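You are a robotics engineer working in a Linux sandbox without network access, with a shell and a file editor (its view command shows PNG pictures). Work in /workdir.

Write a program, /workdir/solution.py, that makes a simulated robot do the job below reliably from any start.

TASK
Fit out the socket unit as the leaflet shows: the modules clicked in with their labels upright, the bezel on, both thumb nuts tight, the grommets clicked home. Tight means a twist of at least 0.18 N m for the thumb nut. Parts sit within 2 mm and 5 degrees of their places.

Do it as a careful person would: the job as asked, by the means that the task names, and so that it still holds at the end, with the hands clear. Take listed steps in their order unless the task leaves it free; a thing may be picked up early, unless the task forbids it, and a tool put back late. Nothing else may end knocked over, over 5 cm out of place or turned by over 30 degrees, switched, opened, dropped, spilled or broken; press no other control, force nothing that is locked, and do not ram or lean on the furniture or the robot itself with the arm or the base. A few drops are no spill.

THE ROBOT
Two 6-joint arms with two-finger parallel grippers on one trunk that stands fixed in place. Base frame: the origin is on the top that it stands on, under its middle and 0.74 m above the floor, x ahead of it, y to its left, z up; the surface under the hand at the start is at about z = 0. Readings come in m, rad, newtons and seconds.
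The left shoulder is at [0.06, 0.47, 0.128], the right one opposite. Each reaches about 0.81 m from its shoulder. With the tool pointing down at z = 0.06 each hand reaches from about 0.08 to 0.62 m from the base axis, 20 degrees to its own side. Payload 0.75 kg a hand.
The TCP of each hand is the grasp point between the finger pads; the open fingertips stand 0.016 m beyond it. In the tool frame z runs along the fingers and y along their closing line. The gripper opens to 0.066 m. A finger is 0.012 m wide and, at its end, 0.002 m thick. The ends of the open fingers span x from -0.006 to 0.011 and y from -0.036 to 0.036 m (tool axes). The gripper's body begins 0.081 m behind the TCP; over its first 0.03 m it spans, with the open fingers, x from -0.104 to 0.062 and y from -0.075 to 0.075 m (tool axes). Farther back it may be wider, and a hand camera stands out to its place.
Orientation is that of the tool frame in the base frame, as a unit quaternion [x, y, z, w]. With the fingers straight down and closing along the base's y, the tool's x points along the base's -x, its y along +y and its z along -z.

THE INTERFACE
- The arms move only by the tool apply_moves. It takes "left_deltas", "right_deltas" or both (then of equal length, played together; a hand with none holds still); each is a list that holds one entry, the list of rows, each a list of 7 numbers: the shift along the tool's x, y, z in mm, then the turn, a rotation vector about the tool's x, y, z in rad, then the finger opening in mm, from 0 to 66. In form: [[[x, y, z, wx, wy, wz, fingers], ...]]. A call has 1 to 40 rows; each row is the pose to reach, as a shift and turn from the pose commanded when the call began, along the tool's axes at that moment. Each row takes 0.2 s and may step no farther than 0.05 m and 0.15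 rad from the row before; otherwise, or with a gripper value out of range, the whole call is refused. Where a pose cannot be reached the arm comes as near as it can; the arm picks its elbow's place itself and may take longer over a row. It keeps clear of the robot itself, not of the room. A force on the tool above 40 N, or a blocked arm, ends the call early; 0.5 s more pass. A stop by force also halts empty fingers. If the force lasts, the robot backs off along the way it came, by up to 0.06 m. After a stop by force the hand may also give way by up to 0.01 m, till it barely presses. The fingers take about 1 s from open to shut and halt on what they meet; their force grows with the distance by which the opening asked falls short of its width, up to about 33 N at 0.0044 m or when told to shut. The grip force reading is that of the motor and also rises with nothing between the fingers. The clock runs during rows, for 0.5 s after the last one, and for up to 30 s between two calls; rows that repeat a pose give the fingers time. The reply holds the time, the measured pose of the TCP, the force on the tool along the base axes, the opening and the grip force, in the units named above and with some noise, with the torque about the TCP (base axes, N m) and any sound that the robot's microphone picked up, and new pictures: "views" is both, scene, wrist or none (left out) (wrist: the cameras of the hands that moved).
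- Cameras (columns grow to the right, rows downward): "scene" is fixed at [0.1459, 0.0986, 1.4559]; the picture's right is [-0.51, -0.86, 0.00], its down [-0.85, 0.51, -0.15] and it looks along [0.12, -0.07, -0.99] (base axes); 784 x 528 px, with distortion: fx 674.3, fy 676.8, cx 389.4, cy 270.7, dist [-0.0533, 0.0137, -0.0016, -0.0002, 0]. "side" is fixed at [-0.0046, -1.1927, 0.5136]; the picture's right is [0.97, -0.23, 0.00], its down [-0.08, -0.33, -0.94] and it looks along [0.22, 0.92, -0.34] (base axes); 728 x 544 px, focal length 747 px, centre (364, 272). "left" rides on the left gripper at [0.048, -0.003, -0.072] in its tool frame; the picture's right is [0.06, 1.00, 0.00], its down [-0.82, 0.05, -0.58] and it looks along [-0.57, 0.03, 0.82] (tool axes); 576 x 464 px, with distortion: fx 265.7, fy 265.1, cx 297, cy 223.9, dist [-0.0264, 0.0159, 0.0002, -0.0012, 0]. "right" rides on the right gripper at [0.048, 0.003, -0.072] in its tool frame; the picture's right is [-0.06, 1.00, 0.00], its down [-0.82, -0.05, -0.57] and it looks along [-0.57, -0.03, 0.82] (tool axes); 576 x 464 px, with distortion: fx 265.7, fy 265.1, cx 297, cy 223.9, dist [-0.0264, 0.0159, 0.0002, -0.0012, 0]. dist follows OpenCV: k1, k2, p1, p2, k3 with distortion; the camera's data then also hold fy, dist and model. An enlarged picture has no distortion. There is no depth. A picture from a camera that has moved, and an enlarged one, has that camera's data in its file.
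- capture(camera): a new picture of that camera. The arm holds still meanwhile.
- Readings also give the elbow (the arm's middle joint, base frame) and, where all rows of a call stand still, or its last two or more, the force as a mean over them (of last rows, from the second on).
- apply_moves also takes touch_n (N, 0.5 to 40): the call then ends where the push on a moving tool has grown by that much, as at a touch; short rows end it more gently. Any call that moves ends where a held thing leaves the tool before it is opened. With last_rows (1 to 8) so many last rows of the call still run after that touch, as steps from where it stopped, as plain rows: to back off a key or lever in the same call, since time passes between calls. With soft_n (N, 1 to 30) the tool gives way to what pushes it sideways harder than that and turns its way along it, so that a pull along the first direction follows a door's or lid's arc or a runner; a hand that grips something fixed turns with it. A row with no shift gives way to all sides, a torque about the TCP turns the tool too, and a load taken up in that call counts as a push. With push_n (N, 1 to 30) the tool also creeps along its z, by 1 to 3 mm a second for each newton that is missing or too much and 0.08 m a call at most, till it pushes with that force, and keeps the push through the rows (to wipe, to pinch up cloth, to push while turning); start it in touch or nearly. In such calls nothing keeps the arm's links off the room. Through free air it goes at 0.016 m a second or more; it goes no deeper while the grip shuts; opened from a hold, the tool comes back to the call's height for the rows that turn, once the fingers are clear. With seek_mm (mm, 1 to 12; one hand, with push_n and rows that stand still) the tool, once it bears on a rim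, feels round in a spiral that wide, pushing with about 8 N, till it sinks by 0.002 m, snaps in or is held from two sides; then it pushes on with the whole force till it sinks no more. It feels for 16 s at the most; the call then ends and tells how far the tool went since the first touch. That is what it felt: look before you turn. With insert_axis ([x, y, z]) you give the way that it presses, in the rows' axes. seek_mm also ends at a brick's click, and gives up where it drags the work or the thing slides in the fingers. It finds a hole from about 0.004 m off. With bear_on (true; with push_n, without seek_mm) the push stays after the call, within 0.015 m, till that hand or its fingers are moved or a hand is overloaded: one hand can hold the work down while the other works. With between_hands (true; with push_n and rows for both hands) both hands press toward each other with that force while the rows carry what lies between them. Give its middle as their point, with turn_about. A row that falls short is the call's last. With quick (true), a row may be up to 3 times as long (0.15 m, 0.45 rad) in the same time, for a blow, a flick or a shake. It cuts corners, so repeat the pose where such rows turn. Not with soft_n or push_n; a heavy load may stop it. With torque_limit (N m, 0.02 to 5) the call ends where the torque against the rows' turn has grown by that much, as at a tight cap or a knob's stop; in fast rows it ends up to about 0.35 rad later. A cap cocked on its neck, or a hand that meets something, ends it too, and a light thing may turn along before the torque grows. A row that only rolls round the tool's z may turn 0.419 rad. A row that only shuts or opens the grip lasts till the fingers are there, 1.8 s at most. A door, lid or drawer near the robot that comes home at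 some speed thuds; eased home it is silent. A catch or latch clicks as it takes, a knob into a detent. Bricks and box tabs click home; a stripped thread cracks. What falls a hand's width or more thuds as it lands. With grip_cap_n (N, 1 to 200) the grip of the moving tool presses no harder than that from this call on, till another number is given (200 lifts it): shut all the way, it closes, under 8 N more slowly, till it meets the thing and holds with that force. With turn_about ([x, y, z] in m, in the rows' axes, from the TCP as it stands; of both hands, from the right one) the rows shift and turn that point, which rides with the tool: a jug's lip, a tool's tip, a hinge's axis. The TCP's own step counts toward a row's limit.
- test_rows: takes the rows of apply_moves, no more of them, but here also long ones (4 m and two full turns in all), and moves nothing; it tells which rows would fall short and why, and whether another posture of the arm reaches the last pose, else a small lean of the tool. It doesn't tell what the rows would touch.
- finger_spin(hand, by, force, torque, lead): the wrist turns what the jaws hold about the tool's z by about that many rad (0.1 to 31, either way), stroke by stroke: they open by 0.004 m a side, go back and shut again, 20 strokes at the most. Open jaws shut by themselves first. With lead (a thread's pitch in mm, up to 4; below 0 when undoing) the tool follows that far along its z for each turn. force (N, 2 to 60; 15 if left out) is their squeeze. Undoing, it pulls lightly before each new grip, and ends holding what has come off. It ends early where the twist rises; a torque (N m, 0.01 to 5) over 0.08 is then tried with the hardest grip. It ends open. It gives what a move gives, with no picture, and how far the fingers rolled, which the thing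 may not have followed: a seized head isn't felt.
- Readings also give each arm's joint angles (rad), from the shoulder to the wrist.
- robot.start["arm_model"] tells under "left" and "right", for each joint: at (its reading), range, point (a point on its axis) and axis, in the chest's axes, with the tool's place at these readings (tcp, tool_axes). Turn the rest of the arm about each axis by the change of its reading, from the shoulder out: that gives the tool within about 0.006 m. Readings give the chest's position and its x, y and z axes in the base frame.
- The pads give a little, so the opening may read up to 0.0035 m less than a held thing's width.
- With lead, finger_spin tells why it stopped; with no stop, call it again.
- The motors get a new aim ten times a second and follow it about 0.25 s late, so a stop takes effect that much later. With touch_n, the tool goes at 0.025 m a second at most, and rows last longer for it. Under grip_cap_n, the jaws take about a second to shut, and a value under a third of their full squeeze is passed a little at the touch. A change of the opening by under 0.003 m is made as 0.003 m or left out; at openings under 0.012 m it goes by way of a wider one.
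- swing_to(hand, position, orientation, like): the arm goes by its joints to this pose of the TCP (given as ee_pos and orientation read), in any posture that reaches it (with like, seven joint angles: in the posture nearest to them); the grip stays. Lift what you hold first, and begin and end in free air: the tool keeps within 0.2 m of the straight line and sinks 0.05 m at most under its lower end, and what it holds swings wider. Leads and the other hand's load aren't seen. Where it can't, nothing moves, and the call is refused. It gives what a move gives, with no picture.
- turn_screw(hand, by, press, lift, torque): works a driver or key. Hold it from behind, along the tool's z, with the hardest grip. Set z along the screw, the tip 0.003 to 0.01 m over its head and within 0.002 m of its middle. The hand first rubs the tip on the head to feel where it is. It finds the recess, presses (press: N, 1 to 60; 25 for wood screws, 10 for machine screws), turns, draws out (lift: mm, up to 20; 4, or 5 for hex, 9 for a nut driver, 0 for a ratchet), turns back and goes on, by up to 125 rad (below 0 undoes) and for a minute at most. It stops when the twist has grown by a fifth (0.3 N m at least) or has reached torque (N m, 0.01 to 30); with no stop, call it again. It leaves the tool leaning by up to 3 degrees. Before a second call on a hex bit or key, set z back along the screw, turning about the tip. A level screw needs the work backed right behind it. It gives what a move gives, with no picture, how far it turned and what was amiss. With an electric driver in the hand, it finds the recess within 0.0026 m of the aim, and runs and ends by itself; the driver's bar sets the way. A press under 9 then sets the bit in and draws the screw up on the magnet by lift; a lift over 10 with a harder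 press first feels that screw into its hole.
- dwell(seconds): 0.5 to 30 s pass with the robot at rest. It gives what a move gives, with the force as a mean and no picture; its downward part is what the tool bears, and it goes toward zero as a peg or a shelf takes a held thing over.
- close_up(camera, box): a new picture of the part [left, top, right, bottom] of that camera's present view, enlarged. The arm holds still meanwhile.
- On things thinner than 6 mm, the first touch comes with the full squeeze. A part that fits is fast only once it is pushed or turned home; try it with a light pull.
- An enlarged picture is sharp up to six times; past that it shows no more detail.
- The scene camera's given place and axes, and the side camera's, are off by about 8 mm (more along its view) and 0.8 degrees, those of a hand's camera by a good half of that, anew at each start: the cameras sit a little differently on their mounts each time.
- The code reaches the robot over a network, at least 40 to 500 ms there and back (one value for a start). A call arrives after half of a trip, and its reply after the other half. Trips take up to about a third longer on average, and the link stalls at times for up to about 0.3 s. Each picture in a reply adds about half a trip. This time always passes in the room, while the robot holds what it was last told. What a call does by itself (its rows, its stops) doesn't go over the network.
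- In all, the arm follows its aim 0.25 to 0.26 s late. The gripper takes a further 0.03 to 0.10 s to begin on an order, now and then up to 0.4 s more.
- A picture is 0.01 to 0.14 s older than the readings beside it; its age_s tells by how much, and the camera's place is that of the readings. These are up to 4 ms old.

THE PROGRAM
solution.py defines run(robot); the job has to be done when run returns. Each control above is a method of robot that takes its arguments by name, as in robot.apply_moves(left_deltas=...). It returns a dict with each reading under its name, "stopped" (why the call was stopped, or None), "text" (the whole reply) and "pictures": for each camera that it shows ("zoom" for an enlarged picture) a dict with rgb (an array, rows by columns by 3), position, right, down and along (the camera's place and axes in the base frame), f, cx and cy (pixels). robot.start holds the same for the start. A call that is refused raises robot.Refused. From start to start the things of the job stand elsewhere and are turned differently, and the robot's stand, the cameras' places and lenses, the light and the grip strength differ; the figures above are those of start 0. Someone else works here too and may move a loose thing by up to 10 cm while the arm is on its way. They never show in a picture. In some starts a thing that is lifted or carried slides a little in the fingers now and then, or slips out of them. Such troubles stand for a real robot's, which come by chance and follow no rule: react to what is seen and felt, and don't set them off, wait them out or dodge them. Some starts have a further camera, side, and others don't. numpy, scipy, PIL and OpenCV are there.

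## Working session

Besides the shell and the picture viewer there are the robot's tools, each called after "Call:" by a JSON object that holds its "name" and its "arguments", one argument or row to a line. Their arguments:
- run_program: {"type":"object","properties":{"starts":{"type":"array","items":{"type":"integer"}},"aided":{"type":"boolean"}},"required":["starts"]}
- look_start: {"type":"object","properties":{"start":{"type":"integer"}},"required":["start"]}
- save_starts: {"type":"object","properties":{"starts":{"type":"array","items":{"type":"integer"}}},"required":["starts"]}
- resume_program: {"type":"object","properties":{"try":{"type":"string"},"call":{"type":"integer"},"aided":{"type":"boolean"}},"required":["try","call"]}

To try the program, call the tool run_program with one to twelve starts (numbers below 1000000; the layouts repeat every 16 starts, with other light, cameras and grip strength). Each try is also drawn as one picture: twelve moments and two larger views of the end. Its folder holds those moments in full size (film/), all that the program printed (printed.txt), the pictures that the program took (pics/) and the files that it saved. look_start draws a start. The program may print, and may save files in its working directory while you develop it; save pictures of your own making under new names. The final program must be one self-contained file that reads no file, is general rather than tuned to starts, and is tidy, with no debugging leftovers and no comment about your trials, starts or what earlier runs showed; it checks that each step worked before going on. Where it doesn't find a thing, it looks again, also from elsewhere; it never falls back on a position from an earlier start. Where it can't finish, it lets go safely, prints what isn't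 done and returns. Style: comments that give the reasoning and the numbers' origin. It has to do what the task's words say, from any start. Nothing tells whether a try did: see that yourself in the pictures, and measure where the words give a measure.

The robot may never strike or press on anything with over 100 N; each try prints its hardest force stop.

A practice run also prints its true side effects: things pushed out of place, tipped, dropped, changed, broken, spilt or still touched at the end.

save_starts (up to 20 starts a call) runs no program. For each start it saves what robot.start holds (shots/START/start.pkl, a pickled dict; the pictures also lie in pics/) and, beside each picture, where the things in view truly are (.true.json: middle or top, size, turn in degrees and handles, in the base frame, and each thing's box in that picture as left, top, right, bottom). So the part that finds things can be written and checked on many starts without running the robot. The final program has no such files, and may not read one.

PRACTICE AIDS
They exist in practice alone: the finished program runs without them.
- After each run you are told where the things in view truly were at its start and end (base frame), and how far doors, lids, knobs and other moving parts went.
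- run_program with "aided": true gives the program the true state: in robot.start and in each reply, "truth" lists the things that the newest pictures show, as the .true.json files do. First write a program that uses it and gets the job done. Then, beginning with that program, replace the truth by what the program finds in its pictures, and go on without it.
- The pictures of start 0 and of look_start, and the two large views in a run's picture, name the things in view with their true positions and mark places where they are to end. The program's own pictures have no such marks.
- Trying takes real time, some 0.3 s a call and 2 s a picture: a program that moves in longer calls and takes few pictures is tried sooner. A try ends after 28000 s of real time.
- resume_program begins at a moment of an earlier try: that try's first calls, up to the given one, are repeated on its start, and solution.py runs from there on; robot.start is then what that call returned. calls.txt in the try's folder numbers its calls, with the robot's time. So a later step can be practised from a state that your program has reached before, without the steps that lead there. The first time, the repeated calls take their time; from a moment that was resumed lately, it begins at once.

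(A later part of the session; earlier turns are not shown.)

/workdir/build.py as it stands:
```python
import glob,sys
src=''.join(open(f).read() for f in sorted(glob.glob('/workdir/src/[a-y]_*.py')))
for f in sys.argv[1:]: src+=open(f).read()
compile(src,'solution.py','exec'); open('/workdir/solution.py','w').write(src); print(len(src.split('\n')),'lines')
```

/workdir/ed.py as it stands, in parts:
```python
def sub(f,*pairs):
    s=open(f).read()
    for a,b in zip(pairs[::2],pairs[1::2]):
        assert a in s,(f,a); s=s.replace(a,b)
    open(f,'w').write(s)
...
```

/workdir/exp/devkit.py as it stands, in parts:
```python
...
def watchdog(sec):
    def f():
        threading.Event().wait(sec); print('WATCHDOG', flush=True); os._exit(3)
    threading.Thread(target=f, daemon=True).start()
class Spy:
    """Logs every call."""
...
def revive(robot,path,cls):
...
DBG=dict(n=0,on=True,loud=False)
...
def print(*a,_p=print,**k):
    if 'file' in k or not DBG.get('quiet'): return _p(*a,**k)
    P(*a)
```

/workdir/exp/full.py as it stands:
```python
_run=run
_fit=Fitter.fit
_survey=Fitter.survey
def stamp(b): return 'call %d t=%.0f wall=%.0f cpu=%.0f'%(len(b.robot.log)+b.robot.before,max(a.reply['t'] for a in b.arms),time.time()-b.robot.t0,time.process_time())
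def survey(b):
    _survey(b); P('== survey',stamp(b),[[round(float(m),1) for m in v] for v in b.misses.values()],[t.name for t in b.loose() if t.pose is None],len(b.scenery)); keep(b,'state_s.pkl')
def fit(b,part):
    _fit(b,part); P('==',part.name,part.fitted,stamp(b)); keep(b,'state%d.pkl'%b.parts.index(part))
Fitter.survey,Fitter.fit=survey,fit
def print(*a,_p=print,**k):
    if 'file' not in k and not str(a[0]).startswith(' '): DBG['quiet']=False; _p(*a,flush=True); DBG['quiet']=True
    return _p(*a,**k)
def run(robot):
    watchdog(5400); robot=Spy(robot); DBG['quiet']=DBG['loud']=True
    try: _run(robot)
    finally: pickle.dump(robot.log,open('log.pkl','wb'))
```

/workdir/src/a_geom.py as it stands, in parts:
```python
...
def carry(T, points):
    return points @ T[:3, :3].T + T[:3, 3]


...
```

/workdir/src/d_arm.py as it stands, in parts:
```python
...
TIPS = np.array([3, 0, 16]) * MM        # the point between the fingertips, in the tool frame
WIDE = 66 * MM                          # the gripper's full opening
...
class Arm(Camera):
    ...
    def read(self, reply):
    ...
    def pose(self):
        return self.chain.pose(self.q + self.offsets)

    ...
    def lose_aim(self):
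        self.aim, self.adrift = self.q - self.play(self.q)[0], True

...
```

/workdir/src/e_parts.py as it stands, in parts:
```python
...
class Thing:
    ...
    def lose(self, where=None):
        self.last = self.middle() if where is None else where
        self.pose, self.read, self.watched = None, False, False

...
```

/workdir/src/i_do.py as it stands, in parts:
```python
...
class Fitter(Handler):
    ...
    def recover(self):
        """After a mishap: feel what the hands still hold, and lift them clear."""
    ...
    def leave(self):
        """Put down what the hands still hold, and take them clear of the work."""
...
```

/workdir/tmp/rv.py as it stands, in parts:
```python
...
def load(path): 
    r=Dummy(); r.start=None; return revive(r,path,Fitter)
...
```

```bash
cd /workdir && cat src/h_plan.py; sed -n 1,200p src/i_do.py
```

```text
# ---------------------------------------------------------------- which hand, which grasp, by which way

HOVER = 55 * MM             # over a grasp, so that the fingertips and their load pass over all loose parts
GAPE = 14 * MM              # how much wider than a part the fingers open round it
REGRASP = 3.0               # the cost of setting a part down to take it anew; an awkward grasp costs 1 to 2
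TIGHT = 8.0                 # the cost of a pose that doesn't keep the usual margins


def awkwardness(arm, relief, tools, opening):
    """A cost for each of some poses of the tool: infinite where the arm can't come down to it."""
    q = arm.joints(tools)
    costs = np.full(len(tools), np.inf)
    able = np.flatnonzero(reachable(arm, q) & reachable(arm, arm.joints(raised(tools, HOVER))))
    points, ranks = hand_points(round(min(opening, WIDE) / MM))
    for chunk in np.array_split(able, 1 + len(able) // 500):
        chunk = chunk[relief.spare(tools[chunk], points, 0) > 0]
        spare = relief.spare(tools[chunk], points, ranks)
        cramped = relief.spare(tools[chunk], points, ranks + 1) < np.minimum(spare, 0.01) - 0.014
        _, _, elbow, forearm, bend, roll = q[chunk].T
        costs[chunk] = (0.6 * (1 + tools[chunk, 2, 2]) + 0.8 * cramped + np.clip(0.5 - spare / 0.008, 0, 0.5)
                        + TIGHT * (spare < 0)
                        + 0.15 * forearm ** 2 + 0.02 * roll ** 2 + 2 * np.maximum(np.abs(roll) - 2.7, 0)
                        + 2 * np.maximum(0.9 - elbow, 0) + 2 * np.maximum(elbow - 2.7, 0)
                        + 2 * np.maximum(0.6 - bend, 0))
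    return costs


class Plan:
    """The cheapest way to bring a part to its seat, if need be by free spots where it is taken anew.

    A module that lies on its side has to be stood up in that way, and a part that the housing's
    nearer arm can't reach is passed on. Tables of costs run over poses, arms and grasps.
    """

    def __init__(self, bench, part):
        self.arms, self.part, self.kind = bench.arms, part, part.kind
        self.relief, self.housing = bench.relief(but=part), bench.housing.pose

    def costs(self, poses, grasps, same, gape=GAPE, slant=0.2):
        """The table of costs, and for each entry which of the turns in `same` gives it."""
        tools = np.array(poses)[:, None, None] @ np.array(same)[:, None] @ np.array([g.pose for g in grasps])
        # The fingers close level, and the hand comes from at least 25 degrees above the table.
        fair = (np.abs(tools[..., 2, 1]) < slant) & (tools[..., 2, 2] < -0.42)
        widths = np.array([g.width for g in grasps])
        table = np.full((len(self.arms), *fair.shape), np.inf)
        for (arm, costs), width in itertools.product(zip(self.arms, table), set(widths)):
            chosen = fair & (widths == width)
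            if chosen.any():
                costs[chosen] = awkwardness(arm, self.relief, tools[chosen], width + gape)
        table += [grasp.endwise for grasp in grasps]
        return np.swapaxes(table.min(axis=2), 0, 1), np.swapaxes(table.argmin(axis=2), 0, 1)

    def seats(self):
        """While its face hasn't been read, a part may as well be the other way round."""
        same = self.kind.same
        return same if self.part.read or len(same) > 1 else [np.eye(4), turn(Z * np.pi)]

    def finishing(self, grasps):
        """The cost of fitting it from each grasp; it is let go before the fingers meet its neighbours."""
        lift = min(18 * MM, self.kind.entry - 5 * MM)
        costs, which = self.costs([raised(self.housing @ self.part.seat, lift)], grasps, self.seats(), 8 * MM)
        lean = np.abs([g.lean for g in grasps])
        return np.where(lean > (0 if self.kind is NUT else 32), np.inf, costs[0] + lean / 25), which[0]

    def spots(self, rests):
        """Poses on the table with free room round them."""
        size = norm((self.part.shape.corners - self.part.shape.middle)[:, :2]).max()
        places = np.array([shift(x, y, 0.01) for x in np.arange(0.1, 0.52, 0.05) for y in np.arange(-0.4, 0.41, 0.05)])
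        disc = np.vstack([drum(2 * size / MM * share, 0, 0)[:24] for share in (0.3, 0.6, 0.8, 1)])
        bases = np.min([norm(places[:, :2, 3] - arm.chain.shoulder[:2]) for arm in self.arms], axis=0)
        places = places[(self.relief.spare(places, disc, -1) > 0) & (bases > 0.24)]
        return [raised(place, -0.01) @ turn(Z * angle * DEG) @ rest for place in places for rest in rests
                for angle in range(0, 1 if self.kind.period == 1 and abs(rest[2, 2]) > 0.9 else 360, 30)]

    def outlooks(self):
        """Ever fuller answers to what is left to pay from each grasp and from each spot."""
        held = self.finishing(self.kind.grasps)[0]
        yield held, [], np.zeros(0)
        for rests in (self.kind.rests[:1], self.kind.rests):
            spots = self.spots(rests)
            if spots:
                costs = self.costs(spots, self.kind.grasps, self.kind.same)[0]
                # The arms are best known near the housing, and the way on from there is short.
                costs += 1.5 * norm(np.array(spots)[:, :2, 3] - self.housing[:2, 3])[:, None, None]
                for _ in range(3):
                    lying = REGRASP + (costs + held).min(axis=(1, 2))
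                    held = np.minimum(held, (costs + lying[:, None, None]).min(axis=0))
                yield held, spots, lying

    def taking(self):
        """The arm, the grasp, and the tool's pose in the part's frame, with which to take the part."""
        pose, grasps = self.kind.settled(self.part.pose), self.kind.grasps
        slant = 0.6 if self.kind.askew(pose) else 0.2
        costs, which = (table[0] for table in self.costs([pose], grasps, self.kind.same, GAPE, slant))
        for (held, _, _), good in zip(self.outlooks(), (REGRASP, 2 * REGRASP, 1e3)):
            total = costs + held + [[self.part.tried[arm, grasp] for grasp in grasps] for arm in self.arms]
            for a, g in zip(*np.unravel_index(np.argsort(total, axis=None)[:40], total.shape)):
                way = self.kind.same[which[a, g]] @ grasps[g].pose
                if total[a, g] < good and self.arms[a].allows(raised(pose @ way, -3 * MM), grasps[g].width + GAPE):
                    return self.arms[a], grasps[g], way
        raise Mishap(f"no way was found to take the {self.part.name} to its place")

    def bringing(self, arm):
        """Where the arm is to bring what it holds: a turn of its seat, or else None and a spot.

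        Where nothing else will do, the spot is the one from which it was taken.
        """
        grasp, a = copy.copy(arm.grasp), self.arms.index(arm)
        grasp.pose = inv(arm.hold)
        direct, which = (table[a, 0] for table in self.finishing([grasp]))
        direct = direct if self.part.read else np.inf
        for _, spots, lying in self.outlooks() if direct > REGRASP else ():
            if spots:
                # The hold as seen may be some millimetres deeper than the one planned.
                above = raised(np.array(spots), 4 * MM)
                costs, turns = (table[:, a, 0] for table in self.costs(above, [grasp], self.kind.same))
                k = (costs + lying).argmin()
                if costs[k] + lying[k] < direct:
                    return None, spots[k] @ self.kind.same[turns[k]]
                if direct < np.inf:
                    break
        return (self.kind.same[which], None) if direct < np.inf else (None, self.part.pose)


# ---------------------------------------------------------------- handling the parts

def read_face(view, part):
    """Turn an upright module's pose the way its face shows, for its outline doesn't tell."""
    def darkest(x, y, z):
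        """The darker tones in a square of 7 mm round a point of the face."""
        grid = np.array([(x + dx, y + dy, z) for dx in np.arange(-3.5, 4, 0.5) for dy in np.arange(-3.5, 4, 0.5)])
        return np.percentile(sample(view.tones(), view.project(carry(part.pose, grid * MM))).max(axis=-1), 12)

    if part.kind is MAINS:
        # The pin holes lie 10 mm from the middle, 4 mm down in the recess, and belong along x.
        right, wrong = ((darkest(x, y, -4) + darkest(-x, -y, -4)) / 2 for x, y in ((10, 0), (0, 10)))
        angle = np.pi / 2
    elif part.kind.colour in LABELLED:
        # The port lies about 7 mm from the middle, and the label farther out on the other side.
        right, wrong, angle = darkest(0, -7, 0), darkest(0, 7, 0), np.pi
    else:
        right, wrong, angle = 0, 1, 0
    P('   face', part.name, float(right), float(wrong))
    if wrong < right:
        part.pose = part.pose @ turn(Z * angle)
    part.read = abs(right - wrong) > 0.2


class Handler(Bench):
    """Takes parts up and sets them down."""

    def measure(self, arm, thing):
        """A close look with a hand's camera; the scene camera may have been 15 mm off."""
        view = arm.look(thing.around(0.015))
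        others, settled = self.solids(thing), thing.kind.settled(thing.pose)
        score, pose = fit_near(view, thing, swivelled(thing, settled, range(-8, 9, 4)), 0.02, others)
        if score < 0.72:        # from afar, one way of lying can be taken for another
            place = self.relief(but=thing).drape(thing.middle() * (1, 1, 0) + Z * LOW)
            score, pose = max((score + 0.02, pose), fit_lying(view, thing, place, others), key=SCORE)
        if score < SURE:
            thing.lose()
            raise Mishap(f"the {thing.name} isn't where it was")
        thing.pose = pose
        if pose[2, 2] > 0.9:
            read_face(view, thing)

    def take(self, part):
        for _ in range(4):
            arm, grasp, way = Plan(self, part).taking()
            before, opening = part.kind.settled(part.pose), min(grasp.width + GAPE, WIDE)
            part.tried[arm, grasp] += 0.7
            arm.asked = opening
            self.travel(arm, raised(part.pose @ way, HOVER))
            if not self.undisturbed():
                part.tried.clear()
                raise Mishap("something has been moved")
            self.measure(arm, part)
            tool, ideal = part.pose @ way, part.kind.settled(part.pose) @ way
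            planned, now = awkwardness(arm, self.relief(but=part), np.array([before @ way, ideal]), opening)
            if norm(gap(before, part.pose)[3:]) < 0.2 and now < planned + REGRASP and arm.allows(ideal, opening):
                break
            part.tried[arm, grasp] -= 0.6
        else:
            raise Mishap(f"the {part.name} can't be taken")
        arm.line(raised(tool, 0.6 * HOVER))
        arm.line(tool)
        arm.settle(tool, 1.2 * MM)
        arm.grip(0)
        arm.load, arm.grasp, arm.hold = part, grasp, inv(grasp.pose)
        part.pose = ideal @ arm.hold
        P('   grip', arm.opening, grasp.width)
        if not arm.holds():
            raise Mishap(f"the fingers missed the {part.name}")
        arm.line(raised(tool, HOVER))
        self.inspect(arm)
        return arm

    def inspect(self, arm, view=None):
        """How the part lies in the fingers: the pads set it square, but it can slide and swivel on them."""
        part = arm.load
        view = view or arm.look(part.around(0.01, arm.pose @ arm.hold))
        pads = arm.pose @ shift(TIPS - Z * 4 * MM)
        starts = [pads @ shift(0, 0, slide * MM) @ turn(Y * swivel * DEG) @ inv(pads) @ arm.pose @ arm.hold
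                  for slide, swivel in ((3, 0), (-3, 0), (0, 10), (0, -10), (0, 22), (0, -22))]
        fit = track(view, part.shape, arm.pose @ arm.hold, doubt([3, 1.5, 3], [0.7, 5, 0.7], arm.pose), (), starts)
        if fit.support < 0.3:
            raise Mishap(f"the {part.name} doesn't lie in the fingers as it should")
        arm.hold = inv(arm.pose) @ fit.pose

    def release(self, arm, gape):
        arm.load.pose, arm.load = arm.pose @ arm.hold, None
        arm.grip(arm.grasp.width + gape)

    def set_down(self, arm, spot):
        part = arm.load
        self.travel(arm, raised(spot, HOVER) @ inv(arm.hold))
        self.inspect(arm)
        tool = spot @ inv(arm.hold)
        arm.line(raised(tool, 8 * MM))
        arm.settle(raised(tool, 8 * MM), 1.5 * MM)
        # The height is right to a millimetre, and aimed 3 mm deeper, the soft arm presses with about 10 N.
        arm.line(raised(tool, -3 * MM), step=6 * MM, free=False)
        P('   set down', gap(tool, arm.pose) * 1000, arm.force)
        self.release(arm, GAPE)
        part.pose = part.kind.rested(part.pose)
        arm.line(raised(tool, HOVER))


def roll_range(arm, relief):
    """The angles between which the wrist can roll from where it is, with the hand's body clear."""
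    angles = np.arange(-2.8, 2.85, 0.1)
    points, ranks = hand_points(round(arm.asked / MM))
    poses = arm.chain.pose(np.array([(*arm.q[:5], angle) for angle in angles]) + arm.offsets)
    for rank in (4, 3):         # next to the stand's pole, the smaller margin has to do
        blocked = angles[relief.spare(poses, points[ranks == 3], rank) < 0]
        low = max([-2.8, *(blocked[blocked < arm.q[5] - 0.2] + 0.1)])
        high = min([2.8, *(blocked[blocked > arm.q[5] + 0.2] - 0.1)])
        if high - low > 1.5:
            break
    return low, high


def twist_tight(arm, limit):
    """Turn a held nut on in small steps; tells whether it got tight, or else still runs free.

    On a free nut it reads up to 0.1 N m, from the wrist's friction and noise, so 0.32 is asked
    of it where 0.18 is needed. A seated nut's twist grows by 0.03 N m a step.
    """
    twists = [0.0]
    while arm.aim[5] < limit and np.mean(twists[-2:]) > 0.02 * min(len(twists) - 3, 6) - 0.03 and len(twists) < 25:
        arm.roll(arm.aim[5] + 0.04)
        twists.append(arm.twist)
        if np.mean(twists[-2:]) > 0.32:
            P('   twists', np.array(twists))
            return True
    P('   twists', np.array(twists))
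    return False


class Fitter(Handler):
    """Fits the parts one by one."""

    def measure_housing(self, arm):
        view, housing, others = arm.look(), self.housing, ()
        if arm.load:
            self.inspect(arm, view)
            others = placed(arm.pose @ arm.hold, arm.load.shape.solids)
        score, pose = fit_near(view, housing, swivelled(housing, housing.pose, (0, -2, 2)), 0.012, others)
        if score < SURE - 0.05:
            housing.lose()
            raise Mishap("the housing isn't where it was")
        housing.pose = pose

    def sight(self, arm):
        """One picture shows both the part in the fingers and the housing round its place."""
        housing, part = self.housing, arm.load
        place = (housing.pose @ part.seat)[:3, 3]
        view = arm.look(np.vstack([cube(place, 0.04), part.around(0.005, arm.pose @ arm.hold)]))
        self.inspect(arm, view)
        fit = track(view, housing.shape, housing.pose, doubt([1.2] * 3, [0.3] * 3),
                    placed(arm.pose @ arm.hold, part.shape.solids),
                    [shift(2.5 * MM * side * axis) @ housing.pose for axis in (X, Y, Z) for side in (-1, 1)])
        if fit.support < 0.35:
            raise Mishap("the housing isn't where it was")
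        housing.pose = fit.pose

    def line_up(self, arm, same):
        """Bring the part to 3 mm over its hole; gives the tool's pose for any height over the seat."""
        seat, entry = arm.load.seat @ same, arm.load.kind.entry

        def tool(lift):
            return self.housing.pose @ raised(seat, lift) @ inv(arm.hold)

        self.travel(arm, tool(entry + 35 * MM))
        self.measure_housing(arm)
        # At 13 mm it is still above the caps next to it, between which it has 2 mm of room.
        for lift, within in ((entry + 13 * MM, 1.5 * MM), (entry + 3 * MM, 0.7 * MM)):
            for _ in range(3):
                arm.line(tool(lift))
                arm.settle(tool(lift), within)
                self.sight(arm)
                if arm.miss(tool(lift)) < within + 1 * MM:
                    break
            P('   lined', lift, arm.settle(tool(lift), within))
        return tool

    def lower(self, arm, tool, lift):
        """Aim the tool at that height; gives the height that it has truly reached."""
        arm.line(tool(lift), step=5 * MM, free=False)
        P('   lower', lift, gap(tool(0), arm.pose) * 1000, arm.force)
        return gap(tool(0), arm.pose)[2]

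    def lodge(self, part, lift):
        part.lift = lift
        self.housing.shape = self.assembly()

    def plug_in(self, arm, same):
        """Bring a part into its bay or hole, or onto its studs, as far as it goes with no force."""
        part = arm.load
        entry, clicks = part.kind.entry, arm.clicks
        tool = self.line_up(arm, same)
        # A nut's bore has 0.2 mm of room and next to no lead-in, so it always has to be felt for.
```

```bash
cd /workdir && sed -n 200,400p src/i_do.py; cat src/j_run.py; cat ed.py tmp/rv.py tmp/t1.py
```

```text
        # A nut's bore has 0.2 mm of room and next to no lead-in, so it always has to be felt for.
        lift = self.lower(arm, tool, entry + 1 * MM if part.kind is NUT else entry - 8 * MM)
        if lift > entry - 3 * MM:
            arm.seek()
            offset = gap(tool(0), arm.pose)[:3]
            lift, self.housing.pose = offset[2], shift(offset * (0.5, 0.5, 0)) @ self.housing.pose
            P('   seek', offset * 1000, arm.force, sound(arm.reply))
        if lift > entry - 3 * MM or not arm.holds():
            raise Mishap(f"the {part.name} met the rim of its place")
        # The fingertips stay above the caps; a part that clicks comes to rest at 11 to 14 mm anyway.
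        tips = carry(tool(0), np.vstack(finger_prisms(arm.opening)))[:, 2].min() - self.housing.pose[2, 3]
        deepest = CAP - tips if part.kind is BEZEL else max(CAP + 2 * MM - tips, 11 * MM)
        if lift > deepest + 1 * MM:
            self.lower(arm, tool, deepest)
        # A part that has caught on something swivels or slides in the fingers while the hand goes on.
        self.inspect(arm)
        corners = carry(inv(self.housing.pose @ part.seat @ same) @ arm.pose @ arm.hold, part.shape.corners)
        P('   in', (corners - part.shape.corners)[:, 2].max() * 1000)
        if (corners - part.shape.corners)[:, 2].max() > entry - 2 * MM:
            raise Mishap(f"the {part.name} has caught on its way in")
        self.release(arm, 8 * MM)
        part.seat = part.seat @ same
        self.lodge(part, part.kind.perch)
        arm.line(raised(arm.pose, 35 * MM))
        part.clicked = arm.clicks > clicks

    def proud(self, arm, part):
        """Look how far a part that has been put in stands over its seat."""
        seat = self.housing.pose @ part.seat
        view = arm.look(part.around(0.02, seat))
        others = placed(self.housing.pose, self.assembly(but=part).solids)
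        fits = [refine([view], part.shape, raised(seat, lift * MM), doubt([0.7, 0.7, 3], [1, 1, 1]), None, others,
                       np.array([1.5, 0.8, 0.4, 0.2]) * MM) for lift in (0, 5, 11)]
        P('   proud', np.array([(f.support, gap(seat, f.pose)[2] * 1000) for f in fits]).ravel())
        fit = max(fits, key=lambda fit: fit.support)
        # An empty bay has much the same outline as a cap, so the colour has to be there too.
        if fit.support < 0.4 or hue_share(view, part.shape, fit.pose, others) < 0.15:
            part.lose(seat[:3, 3])
            part.clicked = False
            self.lodge(part, None)
            raise Mishap(f"the {part.name} isn't in its place")
        self.lodge(part, gap(seat, fit.pose)[2])
        return part.lift

    def approach(self, part):
        """Bring the upright fingers of the arm with the easier reach over a part that has been put in.

        Gives that arm, and its tool's pose for any height of the fingertips over the seated part's top.
        """
        pushes, relief = part.kind.pushes, self.relief()
        tools = self.housing.pose @ raised(part.seat, part.lift + 8 * MM) @ np.array([push.pose for push in pushes])
        costs = [awkwardness(arm, relief, tools, pushes[0].width) + 0.5 * norm(arm.pose[:3, 3] - tools[0, :3, 3])
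                 + 0.1 * np.abs(arm.joints(tools)[:, 5] - arm.q[5])
                 + 10 * max(norm((tools[0, :3, 3] - arm.chain.shoulder)[:2]) - 0.45, 0) for arm in self.arms]
        if np.min(costs) == np.inf:
            raise Mishap(f"the {part.name} is out of reach")
        a, k = np.unravel_index(np.argmin(costs), np.shape(costs))
        arm = self.arms[a]

        def tool(lift):
            return self.housing.pose @ raised(part.seat, lift) @ pushes[k].pose

        arm.asked = pushes[k].width
        self.travel(arm, tool(70 * MM))
        self.measure_housing(arm)
        self.proud(arm, part)
        return arm, tool

    def confirm(self, arm, tool, part, felt):
        """A part counts as fitted when it was felt to be so, and is then seen to be down."""
        arm.line(tool(70 * MM))
        self.lodge(part, 0.0 if felt else part.lift)
        self.measure_housing(arm)
        # The camera reads heights up to 2.5 mm high, where the bevels' edges mislead it.
        part.fitted = self.proud(arm, part) < 3.5 * MM and felt
        if part.fitted:
            self.lodge(part, 0.0)

    def press(self, part):
        """Click a part home. The click comes at 18 to 35 N as read; one more push after it seats the part fully."""
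        arm, tool = self.approach(part)
        clicks, firm = arm.clicks, False
        arm.line(tool(part.lift + 5 * MM))
        arm.settle(tool(part.lift + 5 * MM), 1 * MM)
        with contextlib.suppress(Mishap):
            self.lower(arm, tool, part.lift - 3 * MM)
            for force in range(13, 40, 3):
                firm, part.clicked = force > 24, part.clicked or arm.clicks > clicks
                arm.bear(tool(gap(tool(0), arm.pose)[2]), force)
                P('   press', arm.name, force, gap(tool(0), arm.pose) * 1000, arm.force, sound(arm.reply))
                if part.clicked or arm.force[2] > 34.5:
                    break
        part.clicked |= arm.clicks > clicks
        height = gap(tool(0), arm.pose)[2]
        if part.clicked and height < 3 * MM:
            arm.line(tool(70 * MM))
            self.lodge(part, 0.0)
            part.fitted = True
        else:
            self.confirm(arm, tool, part, part.clicked or (firm and height < 2 * MM))

    def tighten(self, part):
        """Run a nut down its six turns in fast strokes of the wrist, then tighten it in small steps."""
        arm, tool = self.approach(part)
        work = tool(-9 * MM) @ shift(TIPS * X)      # 5 mm above the bezel, the wrist's axis on the stud
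        arm.line(work)
        arm.settle(work, 1 * MM)
        low, high = roll_range(arm, self.relief())
        # Aimed at the middle of their friction, the other joints let the nut lead the hand.
        rest = arm.joints(work) - arm.play(arm.q)[0]
        tight, seated, turned = False, True, 0.0
        while not tight and turned < 10 * 2 * np.pi:
            arm.send([np.r_[rest[:5], arm.aim[5]]])
            arm.roll(low)
            # A fast stroke stops late, so there the fingers hold lightly and slip before the thread can strip.
            arm.grip(0, grip_cap_n=200 if seated else 9)
            if arm.opening < 22 * MM:
                raise Mishap(f"the fingers missed the {part.name}")
            if seated:
                tight, seated = twist_tight(arm, high), False
            else:
                with contextlib.suppress(Mishap):
                    arm.roll(high, torque_limit=0.08)
                seated = bool(arm.reply["stopped"]) or arm.twist > 0.12
            turned += max(arm.q[5] - low, 1)
            P('   stroke', gap(work, arm.pose)[:3] * 1000, arm.force, arm.opening, arm.twist, arm.q[5], low, high, sound(arm.reply))
            arm.grip(part.kind.pushes[0].width, grip_cap_n=200)
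        arm.roll(arm.joints(work)[5])
        self.confirm(arm, tool, part, tight)

    def check_bezel(self, part):
        """Once it is on both studs, they guide it past the caps, and it drops the last 7 mm by itself."""
        self.confirm(*self.approach(part), part, True)

    def advance(self, part):
        """The next step for this part, from where it now is."""
        arm = next((arm for arm in self.arms if arm.load is part), None)
        if part.lift is not None:
            return {NUT: self.tighten, BEZEL: self.check_bezel}.get(part.kind, self.press)(part)
        arm = arm or self.take(part)
        same, spot = Plan(self, part).bringing(arm)
        P(part.name, arm.name, arm.grasp.yaw, arm.grasp.lean, arm.grasp.flip, None if spot is None else spot[:3, 3])
        if spot is None:
            self.plug_in(arm, same)
        else:
            self.set_down(arm, spot)

    def recover(self):
        """After a mishap: feel what the hands still hold, and lift them clear."""
        for arm in self.arms:
            with contextlib.suppress(Mishap, self.robot.Refused):
                if arm.load:
                    arm.grip(0)
                    if not arm.holds():
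                        arm.load.lose(carry(arm.pose, TIPS))
                        arm.load = None
                if not arm.load and arm.asked == 0:
                    arm.grip(arm.opening + GAPE, grip_cap_n=200)
            with contextlib.suppress(Mishap, self.robot.Refused):
                if arm.pose[2, 3] < 0.13:
                    arm.line(raised(arm.pose, 45 * MM))

    def fit(self, part):
        for _ in range(18):
            try:
                self.find([self.housing, part])
                if self.housing.pose is None or part.pose is None:
                    print(f"The {part.name if part.pose is None else self.housing.name} wasn't found.")
                    break
                self.advance(part)
            except (Mishap, self.robot.Refused) as mishap:
                print(f"Trying anew: {mishap}.")
                self.recover()
            if part.fitted:
                break

    def leave(self):
        """Put down what the hands still hold, and take them clear of the work."""
        for arm in self.arms:
            with contextlib.suppress(Mishap, self.robot.Refused):
                if arm.load:
                    self.set_down(arm, arm.load.pose)
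            if arm.load:        # then it is lowered where it is, till it touches
                with contextlib.suppress(Mishap, self.robot.Refused):
                    arm.line(raised(arm.pose, -arm.pose[2, 3]), step=8 * MM, free=False, touch_n=10)
                with contextlib.suppress(Mishap, self.robot.Refused):
                    self.release(arm, GAPE)
            self.recover()
            with contextlib.suppress(Mishap, self.robot.Refused):
                self.park(arm)


def run(robot):
    fitter = Fitter(robot)
    try:
        fitter.survey()
        # The leaflet's steps build on each other, so none is begun unless those before it are done.
        for part in fitter.parts:
            fitter.fit(part)
            if not part.fitted:
                break
    except (Mishap, robot.Refused) as mishap:
        print(f"Giving up: {mishap}.")
    fitter.leave()
    left = [part.name for part in fitter.parts if not part.fitted]
    print("Not done: " + ", ".join(left) + "." if left else "The socket unit is fitted out.")
def sub(f,*pairs):
    s=open(f).read()
    for a,b in zip(pairs[::2],pairs[1::2]):
        assert a in s,(f,a); s=s.replace(a,b)
    open(f,'w').write(s)
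def between(f,a,b,new):
    s=open(f).read(); i=s.index(a); j=s.index(b,i) if b else len(s); open(f,'w').write(s[:i]+new+s[j:])
exec(open('dev.py').read()); exec(open('exp/devkit.py').read().split('DBG=dict')[0])
class Dummy: pass
def load(path): 
    r=Dummy(); r.start=None; return revive(r,path,Fitter)
def picture(run,n):
    f=glob.glob('%s/pics/%03d_*.png'%(run,n))[0]; d=json.load(open(f[:-4]+'.json')); d['rgb']=cv2.imread(f)[...,::-1].copy(); return d
import pickle,numpy as np,sys,re
np.set_printoptions(precision=3,suppress=True,linewidth=220)
L=pickle.load(open(sys.argv[1]+'/log.pkl','rb')); a,b=int(sys.argv[2]),int(sys.argv[3])
for j,(n,k,r,dt) in list(enumerate(L,1))[a-1:b]:
    h=k.get('hand') or k.get('camera') or ('left' if 'left_deltas' in k else 'right')
    if n in('capture','close_up'): print(j,n,h); continue
    rows=k.get(h+'_deltas'); ex=' '.join(l for l in r['text'].split('\n') if not re.match(r'(left|right)[_ ]|chest|t:|truth|picture|stops so',l))[:330]
    print(j,r['t'],n[:5],h,(len(rows[0]),np.array(rows[0])[-1]) if rows else '',np.array(r[h+'_ee_pos']),np.delete(r[h+'_joint angles'],2),r[h+'_contact_force'],r[h+'_gripper_width'],ex)
```

```bash
cd /workdir && for s in 69 71 76 78; do echo "--- $s"; grep -a "^==\|Trying\|Giving\|Not done" runs/036_start$s/out.txt | cut -c1-150; done; ls runs/036_start71 | grep -v dbg; head -5 runs/036_start71/calls.txt
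```

```text
--- 69
== survey call 100 t=262 wall=260 cpu=43 [[2.5, 1.2, 1.9, 2.1, 2.0, 0.9], [2.5, 1.7, 1.5, 0.9, 2.0, 1.7, 1.3, 1.9]] [] 4
== first mains module True call 150 t=404 wall=309 cpu=47
== second mains module True call 227 t=550 wall=374 cpu=54
== switch module True call 294 t=672 wall=441 cpu=63
== charging module True call 379 t=830 wall=538 cpu=81
== laptop module True call 467 t=993 wall=639 cpu=100
== video module True call 561 t=1183 wall=741 cpu=116
== blue network module True call 631 t=1305 wall=808 cpu=125
== yellow network module True call 696 t=1419 wall=867 cpu=131
== audio module True call 764 t=1534 wall=928 cpu=137
== bezel True call 812 t=1613 wall=970 cpu=140
Trying anew: the first thumb nut isn't in its place.
Trying anew: the first thumb nut wasn't found.
Trying anew: the first thumb nut wasn't found.
Trying anew: the first thumb nut wasn't found.
Trying anew: the first thumb nut wasn't found.
Trying anew: the first thumb nut wasn't found.
Trying anew: the first thumb nut wasn't found.
Trying anew: the first thumb nut wasn't found.
Trying anew: the first thumb nut wasn't found.
Trying anew: the first thumb nut wasn't found.
Trying anew: the first thumb nut wasn't found.
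Trying anew: the first thumb nut wasn't found.
Trying anew: the first thumb nut wasn't found.
Trying anew: the first thumb nut wasn't found.
Trying anew: the first thumb nut wasn't found.
Trying anew: the first thumb nut wasn't found.
Trying anew: the first thumb nut wasn't found.
== first thumb nut False call 1747 t=3732 wall=1643 cpu=184
Not done: first thumb nut, second thumb nut, first grommet, second grommet.
--- 71
== survey call 103 t=253 wall=267 cpu=47 [[0.7, 1.5, 0.8, 0.6, 0.9, 0.9, 1.3, 0.2], [1.3, 0.9, 1.0, 1.3, 0.5, 2.0, 0.7, 0.5, 2.1]] [] 4
== first mains module True call 156 t=389 wall=320 cpu=53
== second mains module True call 207 t=471 wall=358 cpu=59
== switch module True call 267 t=567 wall=413 cpu=69
== charging module True call 362 t=763 wall=524 cpu=87
== laptop module True call 454 t=940 wall=611 cpu=99
== video module True call 527 t=1083 wall=684 cpu=109
== blue network module True call 609 t=1233 wall=763 cpu=120
== yellow network module True call 689 t=1417 wall=848 cpu=127
== audio module True call 783 t=1583 wall=937 cpu=141
== bezel True call 830 t=1645 wall=970 cpu=145
== first thumb nut True call 925 t=1822 wall=1072 cpu=149
Trying anew: the left arm was stopped: stopped in row 11 (left hand): the held thing left the tool; the commanded pose is now the measured one.
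Trying anew: the second thumb nut wasn't found.
Trying anew: the second thumb nut wasn't found.
Trying anew: the second thumb nut wasn't found.
Trying anew: the second thumb nut wasn't found.
Trying anew: the second thumb nut wasn't found.
Trying anew: the second thumb nut wasn't found.
Trying anew: the second thumb nut wasn't found.
Trying anew: the second thumb nut wasn't found.
Trying anew: the second thumb nut wasn't found.
Trying anew: the second thumb nut wasn't found.
Trying anew: the second thumb nut wasn't found.
Trying anew: the second thumb nut wasn't found.
Trying anew: the second thumb nut wasn't found.
Trying anew: the second thumb nut wasn't found.
Trying anew: the second thumb nut wasn't found.
Trying anew: the second thumb nut wasn't found.
== second thumb nut False call 1684 t=3625 wall=1621 cpu=176
Not done: second thumb nut, first grommet, second grommet.
--- 76
== survey call 152 t=360 wall=295 cpu=55 [[1.8, 0.9, 2.2, 1.0, 1.4, 1.2, 1.7, 0.7, 0.8], [1.3, 0.8, 0.9, 0.6, 1.3, 1.4, 0.6, 1.0]] [] 4
Trying anew: the right arm fell short of its goal.
== first mains module True call 202 t=438 wall=330 cpu=58
== second mains module True call 276 t=565 wall=386 cpu=63
== switch module True call 351 t=696 wall=456 cpu=73
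== charging module True call 445 t=865 wall=556 cpu=89
== laptop module True call 516 t=975 wall=614 cpu=97
== video module True call 598 t=1122 wall=682 cpu=104
== blue network module True call 696 t=1279 wall=781 cpu=119
== yellow network module True call 773 t=1396 wall=848 cpu=126
Trying anew: the right arm has no clear way.
Trying anew: the right arm has no clear way.
Trying anew: the right arm has no clear way.
Trying anew: the right arm has no clear way.
Trying anew: the right arm has no clear way.
Trying anew: the right arm has no clear way.
Trying anew: the right arm has no clear way.
Trying anew: the right arm has no clear way.
Trying anew: the right arm has no clear way.
Trying anew: the right arm has no clear way.
Trying anew: the right arm has no clear way.
Trying anew: the right arm has no clear way.
Trying anew: the right arm has no clear way.
Trying anew: the right arm has no clear way.
Trying anew: the right arm has no clear way.
Trying anew: the right arm has no clear way.
Trying anew: the right arm has no clear way.
Trying anew: the right arm has no clear way.
== audio module False call 804 t=1479 wall=940 cpu=174
Not done: audio module, bezel, first thumb nut, second thumb nut, first grommet, second grommet.
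--- 78
== survey call 100 t=226 wall=251 cpu=44 [[1.9, 1.0, 0.4, 1.1, 1.8, 1.7, 0.6, 0.9], [1.2, 1.3, 1.7, 1.7, 1.3, 1.0, 1.1, 2.2, 1.2]] [] 4
== first mains module True call 146 t=316 wall=289 cpu=49
== second mains module True call 196 t=401 wall=335 cpu=60
== switch module True call 236 t=454 wall=366 cpu=64
== charging module True call 301 t=553 wall=429 cpu=76
== laptop module True call 392 t=708 wall=523 cpu=92
== video module True call 477 t=838 wall=604 cpu=106
== blue network module True call 549 t=976 wall=669 cpu=115
== yellow network module True call 623 t=1117 wall=743 cpu=124
== audio module True call 698 t=1242 wall=808 cpu=131
== bezel True call 743 t=1291 wall=837 cpu=135
Trying anew: the left arm fell short of its goal.
== first thumb nut True call 838 t=1471 wall=949 cpu=138
== second thumb nut True call 1639 t=2338 wall=1446 cpu=151
== first grommet True call 1681 t=2402 wall=1476 cpu=155
== second grommet True call 1725 t=2473 wall=1511 cpu=162
calls.txt
film
film.png
log.pkl
out.txt
pics
printed.txt
solution.py
state0.pkl
state1.pkl
state10.pkl
state11.pkl
state2.pkl
state3.pkl
state4.pkl
state5.pkl
state6.pkl
state7.pkl
state8.pkl
state9.pkl
state_s.pkl
1 1.9 s swing_to
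2 4.2 s swing_to
3 4.5 s capture
4 9.4 s close_up
5 20.4 s apply_moves
```

```bash
cd /workdir && python tmp/t1.py runs/036_start71 950 962 | cut -c1-330; python tmp/t1.py runs/036_start69 838 858 | cut -c1-420
```

```text
950 close_up left
951 1874.9 apply left (4, array([ 4.204,  5.082, 27.857, -0.002,  0.014,  0.13 , 42.   ])) [ 0.301 -0.007  0.054] [ 1.1    0.695  1.1    0.009  1.328 -0.15 ] [0.2, -1.5, 2.9] 0.042 
952 1876.1 apply left (2, array([ 0.337, -4.233, 33.14 ,  0.   ,  0.   ,  0.009, 42.   ])) [ 0.299 -0.007  0.023] [ 1.103  0.728  1.147  0.009  1.25  -0.157] [0.8, -1.4, 2.9] 0.042 
953 1877.6 apply left (1, array([0., 0., 0., 0., 0., 0., 0.])) [ 0.299 -0.007  0.022] [ 1.105  0.73   1.148  0.007  1.248 -0.157] [2.0, -3.2, 6.2] 0.0269 
954 1879.1 apply left (4, array([ -4.369,   0.971, -73.079,  -0.004,  -0.034,  -0.004,   0.   ])) [ 0.299 -0.007  0.073] [ 1.105  0.684  1.054  0.007  1.393 -0.157] [1.0, -2.9, -6.1] 0.0269 
955 1880.4 dwell right  [ 0.205 -0.454  0.329] [ 0.12  -0.614  1.768 -0.012  2.009  0.194] [0.5, 1.1, -0.1] 0.0419 
956 close_up left
957 1884.2 apply left (23, array([157.58 , -91.178, -42.614,   0.015,   0.012,   0.252,   0.   ])) [0.238 0.035 0.105] [ 1.18   0.422  1.393  0.009  1.318 -0.19 ] [-0.2, 1.8, -1.1] 0.0 stopped in row 11 (left hand): the held thing left the tool; the commanded pose is now the measured one
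958 1885.1 apply left (1, array([0., 0., 0., 0., 0., 0., 0.])) [0.238 0.035 0.105] [ 1.18   0.422  1.393  0.009  1.318 -0.19 ] [-1.0, 1.9, -0.9] 0.0 
959 1886.3 apply left (1, array([ 0.,  0.,  0.,  0.,  0.,  0., 14.])) [0.238 0.035 0.105] [ 1.18   0.422  1.393  0.009  1.318 -0.19 ] [-0.1, 1.3, -1.3] 0.014 
960 1887.8 apply left (4, array([ -0.963,  -0.397, -53.52 ,  -0.003,  -0.016,   0.001,  14.   ])) [0.238 0.035 0.147] [ 1.18   0.401  1.285  0.009  1.457 -0.19 ] [1.2, -1.7, -5.3] 0.014 
961 1888.8 swing left  [0.238 0.035 0.147] [ 1.178  0.401  1.283  0.009  1.459 -0.192] [3.3, -8.4, 1.5] 0.014 
962 1893.5 apply left (20, array([ 209.333,  121.659, -132.19 ,   -0.019,   -0.007,   -0.634,   14.   ])) [0.319 0.266 0.277] [ 0.663 -0.098  1.52   0.007  1.705 -0.073] [7.5, -4.9, 3.7] 0.014 
838 1658.0 apply right (1, array([ 2.199, -0.471, -0.412,  0.001,  0.011, -0.01 ,  0.   ])) [ 0.186 -0.245  0.093] [ 0.983 -0.246  2.313  0.119  1.038  0.106] [-0.6, 0.5, -3.7] 0.0253 
839 1659.3 apply right (2, array([-0.096, -0.671,  3.669, -0.024, -0.01 ,  0.014,  0.   ])) [ 0.186 -0.245  0.089] [ 0.97  -0.246  2.327  0.138  1.014  0.094] [3.6, 5.1, -0.4] 0.0253 
840 1677.4 apply right (2, array([0., 0., 0., 0., 0., 0., 0.])) [ 0.187 -0.244  0.084] [ 0.951 -0.243  2.344  0.168  0.983  0.035] [-9.6, -0.3, 9.4] 0.0253 the right tool went since the first touch: [0.0002, -0.0007, -0.0002]
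841 1678.7 dwell right  [ 0.187 -0.244  0.084] [ 0.951 -0.243  2.344  0.166  0.983  0.037] [-8.9, 0.7, 9.3] 0.0253 
842 close_up right
843 1680.6 apply right (1, array([ 0.,  0.,  0.,  0.,  0.,  0., 36.])) [ 0.191 -0.248  0.082] [ 0.939 -0.232  2.344  0.155  0.984  0.038] [-3.8, 0.2, 2.0] 0.0368 
844 1682.4 apply right (4, array([ -3.112,   1.436, -37.304,   0.005,   0.   ,  -0.007,  36.   ])) [ 0.197 -0.254  0.111] [ 0.918 -0.271  2.267  0.127  1.127  0.045] [0.6, 1.6, -5.1] 0.0361 
845 1683.5 swing right  [ 0.197 -0.254  0.111] [ 0.918 -0.272  2.265  0.127  1.127  0.045] [2.5, 1.9, -0.9] 0.0361 
846 1685.4 apply right (5, array([  1.085,  23.248, -51.196,  -0.03 ,  -0.009,  -0.028,  38.   ])) [ 0.183 -0.245  0.161] [ 0.962 -0.337  2.152  0.147  1.293  0.08 ] [1.2, 0.8, -5.3] 0.0391 
847 1686.8 dwell right  [ 0.183 -0.244  0.161] [ 0.962 -0.337  2.15   0.147  1.295  0.08 ] [1.1, 1.0, -4.5] 0.0391 
848 capture right
849 1689.6 dwell right  [ 0.183 -0.244  0.162] [ 0.962 -0.337  2.149  0.147  1.297  0.08 ] [0.8, 1.6, -3.3] 0.0391 
850 close_up right
851 1694.0 apply right (14, array([  33.174,  -89.112, -107.342,    0.031,   -0.059,    0.44 ,   38.   ])) [ 0.236 -0.338  0.253] [ 0.525 -0.478  1.953  0.131  1.639  0.129] [1.0, 1.7, -5.0] 0.0391 
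852 1697.5 apply right (13, array([ 63.337, -65.667, -90.827,   0.036,  -0.043,   0.443,  38.   ])) [ 0.207 -0.437  0.334] [ 0.07  -0.625  1.761  0.124  1.983  0.166] [0.4, 0.7, -4.7] 0.0391 
853 capture scene
854 1701.2 apply left (11, array([-70.613,  23.433, 112.657,   0.005,   0.302,  -0.027,  58.8  ])) [0.279 0.462 0.218] [-0.016 -0.278  1.927  0.056  1.777  0.028] [2.0, -0.2, 3.5] 0.0589 
855 1702.6 dwell right  [ 0.206 -0.437  0.335] [ 0.072 -0.627  1.758  0.124  1.986  0.169] [1.9, -1.2, -3.6] 0.0391 
856 capture left
857 1708.3 apply left (21, array([-172.833,   -3.657,  -59.388,   -0.001,   -0.017,    0.012,   58.8  ])) [0.461 0.468 0.22 ] [-0.021  0.342  1.159  0.058  1.922  0.019] [-11.8, -0.7, -4.2] 0.0589 
858 1709.7 dwell right  [ 0.206 -0.437  0.336] [ 0.072 -0.627  1.756  0.124  1.988  0.169] [2.8, -0.6, -0.5] 0.0391 
```

```bash
cd /workdir && cat > exp/res.py <<'EOF'
def _lost(k):
    def f(b):
        a=min(b.arms,key=lambda a:a.pose[2,3]); b.parts[k].lose(carry(a.pose,TIPS))
    return f
CASES=[('036_start71',957,'state10.pkl',_lost(11),[11]),('036_start69',812,'state9.pkl',None,[10]),('036_start69',850,'state9.pkl',_lost(10),[10]),
       ('036_start76',773,'state7.pkl',None,[8]),('036_start78',838,'state10.pkl',None,[11])]
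def run(robot):
    watchdog(1500); robot=Spy(robot); DBG['quiet']=DBG['loud']=True
    def far(c):
        L=pickle.load(open('/workdir/runs/%s/log.pkl'%c[0],'rb'))[c[1]-1][2]
        return abs(L['t']-robot.start['t'])
    c=min(CASES,key=far); print('case',c[:3],far(c))
    b=revive(robot,'/workdir/runs/%s/%s'%(c[0],c[2]),Fitter); robot.before=c[1]
    for t in [b.housing]+b.parts: t.__dict__.setdefault('last',np.array([.3,0,0]))
    if c[3]:
        for a in b.arms: a.lose_aim(); a.asked=min(max(a.opening,.014),WIDE)
        c[3](b); b.recover()
    try:
        for k in c[4]:
            b.fit(b.parts[k])
        b.leave()
    finally: pickle.dump(robot.log,open('log.pkl','wb'))
EOF
python build.py exp/devkit.py exp/full.py exp/res.py
```

```text
2213 lines
```

Call:
{"name": "resume_program", "arguments": {
  "try": "036_start71",
  "call": 957
}}

```text
start 71: the program crashed; ended at 1884 s after 0 calls; force stops 0; side effects: none; picture: runs/037_start71/film.png
truly, at the start (base frame, m): socket unit housing middle [0.147, 0.015, 0.033], turned 97.0 degrees; bezel middle [0.421, 0.04, 0.019], turned -87.0 degrees; mains socket module middle [0.332, 0.367, 0.02], turned 9.0 degrees; mains socket module middle [0.374, 0.273, 0.02], turned -129.0 degrees; switch module middle [0.236, 0.227, 0.02], turned -135.0 degrees; charging module middle [0.177, -0.257, 0.011], turned 67.0 degrees; laptop module middle [0.279, -0.06, 0.011], turned 34.0 degrees; video module middle [0.41, 0.398, 0.011], turned 19.0 degrees; network module middle [0.242, -0.328, 0.011], turned 96.0 degrees; network module middle [0.319, -0.246, 0.011], turned 81.0 degrees; audio module middle [0.393, -0.344, 0.011], turned -175.0 degrees; thumb nut middle [0.074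, -0.171, 0.007], turned 62.0 degrees; cable grommet middle [0.12, 0.238, 0.014], turned -99.0 degrees; thumb nut middle [0.344, -0.131, 0.007], turned -105.0 degrees; cable grommet middle [0.137, 0.3, 0.014], turned 142.0 degrees; bezel rest middle [0.421, 0.04, 0.007], turned -87.0 degrees
truly, at the end (base frame, m): socket unit housing middle [0.147, 0.015, 0.033], turned 97.0 degrees; bezel middle [0.146, 0.016, 0.05], turned 97.0 degrees; mains socket module middle [0.129, -0.034, 0.035], turned -83.0 degrees; mains socket module middle [0.123, 0.012, 0.035], turned 97.0 degrees; switch module middle [0.118, 0.058, 0.035], turned 97.0 degrees; charging module middle [0.178, -0.039, 0.035], turned 97.0 degrees; laptop module middle [0.175, -0.016, 0.035], turned 97.0 degrees; video module middle [0.172, 0.007, 0.035], turned 97.0 degrees; network module middle [0.169, 0.03, 0.035], turned 97.0 degrees; network module middle [0.166, 0.052, 0.035], turned 97.0 degrees; audio module middle [0.163, 0.075, 0.035], turned 97.0 degrees; thumb nut middle [0.19, -0.08, 0.061], turned 30.0 degrees; cable grommet middle [0.12, 0.238, 0.014], turned -99.0 degrees; thumb nut middle [0.215, 0.03, 0.013], turned -83.0 degrees; cable grommet middle [0.137, 0.3, 0.014], turned 142.0 degrees; bezel rest middle [0.421, 0.04, 0.007], turned -87.0 degrees
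Traceback (most recent call last):
  File "solution.py", line 2202, in run
    c=min(CASES,key=far); print('case',c[:3],far(c))
  File "solution.py", line 2201, in far
    return abs(L['t']-robot.start['t'])
               ~^^^^^
KeyError: 't'
```

```bash
cd /workdir && python - <<'EOF'
exec(open('ed.py').read())
sub('exp/res.py',"""        L=pickle.load(open('/workdir/runs/%s/log.pkl'%c[0],'rb'))[c[1]-1][2]
        return abs(L['t']-robot.start['t'])""","""        return abs(float(open('/workdir/runs/%s/calls.txt'%c[0]).read().split('\\n')[c[1]-1].split()[1])-now)""",
"    def far(c):","    now=robot.dwell(seconds=.5)['t']\n    def far(c):","('036_start69',850,","('036_start69',849,")
EOF
python build.py exp/devkit.py exp/full.py exp/res.py
```

```text
2213 lines
```

Call:
{"name": "resume_program", "arguments": {
  "try": "036_start71",
  "call": 957
}}

```text
start 71: the program ran to its end; ended at 1955 s after 17 calls; force stops 0; side effects: none; picture: runs/038_start71/film.png
truly, at the start (base frame, m): socket unit housing middle [0.147, 0.015, 0.033], turned 97.0 degrees; bezel middle [0.421, 0.04, 0.019], turned -87.0 degrees; mains socket module middle [0.332, 0.367, 0.02], turned 9.0 degrees; mains socket module middle [0.374, 0.273, 0.02], turned -129.0 degrees; switch module middle [0.236, 0.227, 0.02], turned -135.0 degrees; charging module middle [0.177, -0.257, 0.011], turned 67.0 degrees; laptop module middle [0.279, -0.06, 0.011], turned 34.0 degrees; video module middle [0.41, 0.398, 0.011], turned 19.0 degrees; network module middle [0.242, -0.328, 0.011], turned 96.0 degrees; network module middle [0.319, -0.246, 0.011], turned 81.0 degrees; audio module middle [0.393, -0.344, 0.011], turned -175.0 degrees; thumb nut middle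 [0.074, -0.171, 0.007], turned 62.0 degrees; cable grommet middle [0.12, 0.238, 0.014], turned -99.0 degrees; thumb nut middle [0.344, -0.131, 0.007], turned -105.0 degrees; cable grommet middle [0.137, 0.3, 0.014], turned 142.0 degrees; bezel rest middle [0.421, 0.04, 0.007], turned -87.0 degrees
truly, at the end (base frame, m): socket unit housing middle [0.147, 0.015, 0.033], turned 97.0 degrees; bezel middle [0.146, 0.016, 0.05], turned 97.0 degrees; mains socket module middle [0.129, -0.034, 0.035], turned -83.0 degrees; mains socket module middle [0.123, 0.012, 0.035], turned 97.0 degrees; switch module middle [0.118, 0.058, 0.035], turned 97.0 degrees; charging module middle [0.178, -0.039, 0.035], turned 97.0 degrees; laptop module middle [0.175, -0.016, 0.035], turned 97.0 degrees; video module middle [0.172, 0.007, 0.035], turned 97.0 degrees; network module middle [0.169, 0.03, 0.035], turned 97.0 degrees; network module middle [0.166, 0.052, 0.035], turned 97.0 degrees; audio module middle [0.163, 0.075, 0.035], turned 97.0 degrees; thumb nut middle [0.19, -0.08, 0.061], turned 30.0 degrees; cable grommet middle [0.12, 0.238, 0.014], turned -99.0 degrees; thumb nut middle [0.215, 0.03, 0.013], turned -83.0 degrees; cable grommet middle [0.137, 0.3, 0.014], turned 142.0 degrees
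case ('036_start71', 957, 'state10.pkl') 1.2000000000000455
Trying anew: no way was found to take the second thumb nut to its place.
Trying anew: no way was found to take the second thumb nut to its place.
Trying anew: no way was found to take the second thumb nut to its place.
Trying anew: no way was found to take the second thumb nut to its place.
Trying anew: no way was found to take the second thumb nut to its place.
Trying anew: no way was found to take the second thumb nut to its place.
Trying anew: no way was found to take the second thumb nut to its place.
Trying anew: no way was found to take the second thumb nut to its place.
Trying anew: no way was found to take the second thumb nut to its place.
Trying anew: no way was found to take the second thumb nut to its place.
Trying anew: no way was found to take the second thumb nut to its place.
Trying anew: no way was found to take the second thumb nut to its place.
Trying anew: no way was found to take the second thumb nut to its place.
Trying anew: no way was found to take the second thumb nut to its place.
Trying anew: no way was found to take the second thumb nut to its place.
Trying anew: no way was found to take the second thumb nut to its place.
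Trying anew: no way was found to take the second thumb nut to its place.
Trying anew: no way was found to take the second thumb nut to its place.
```

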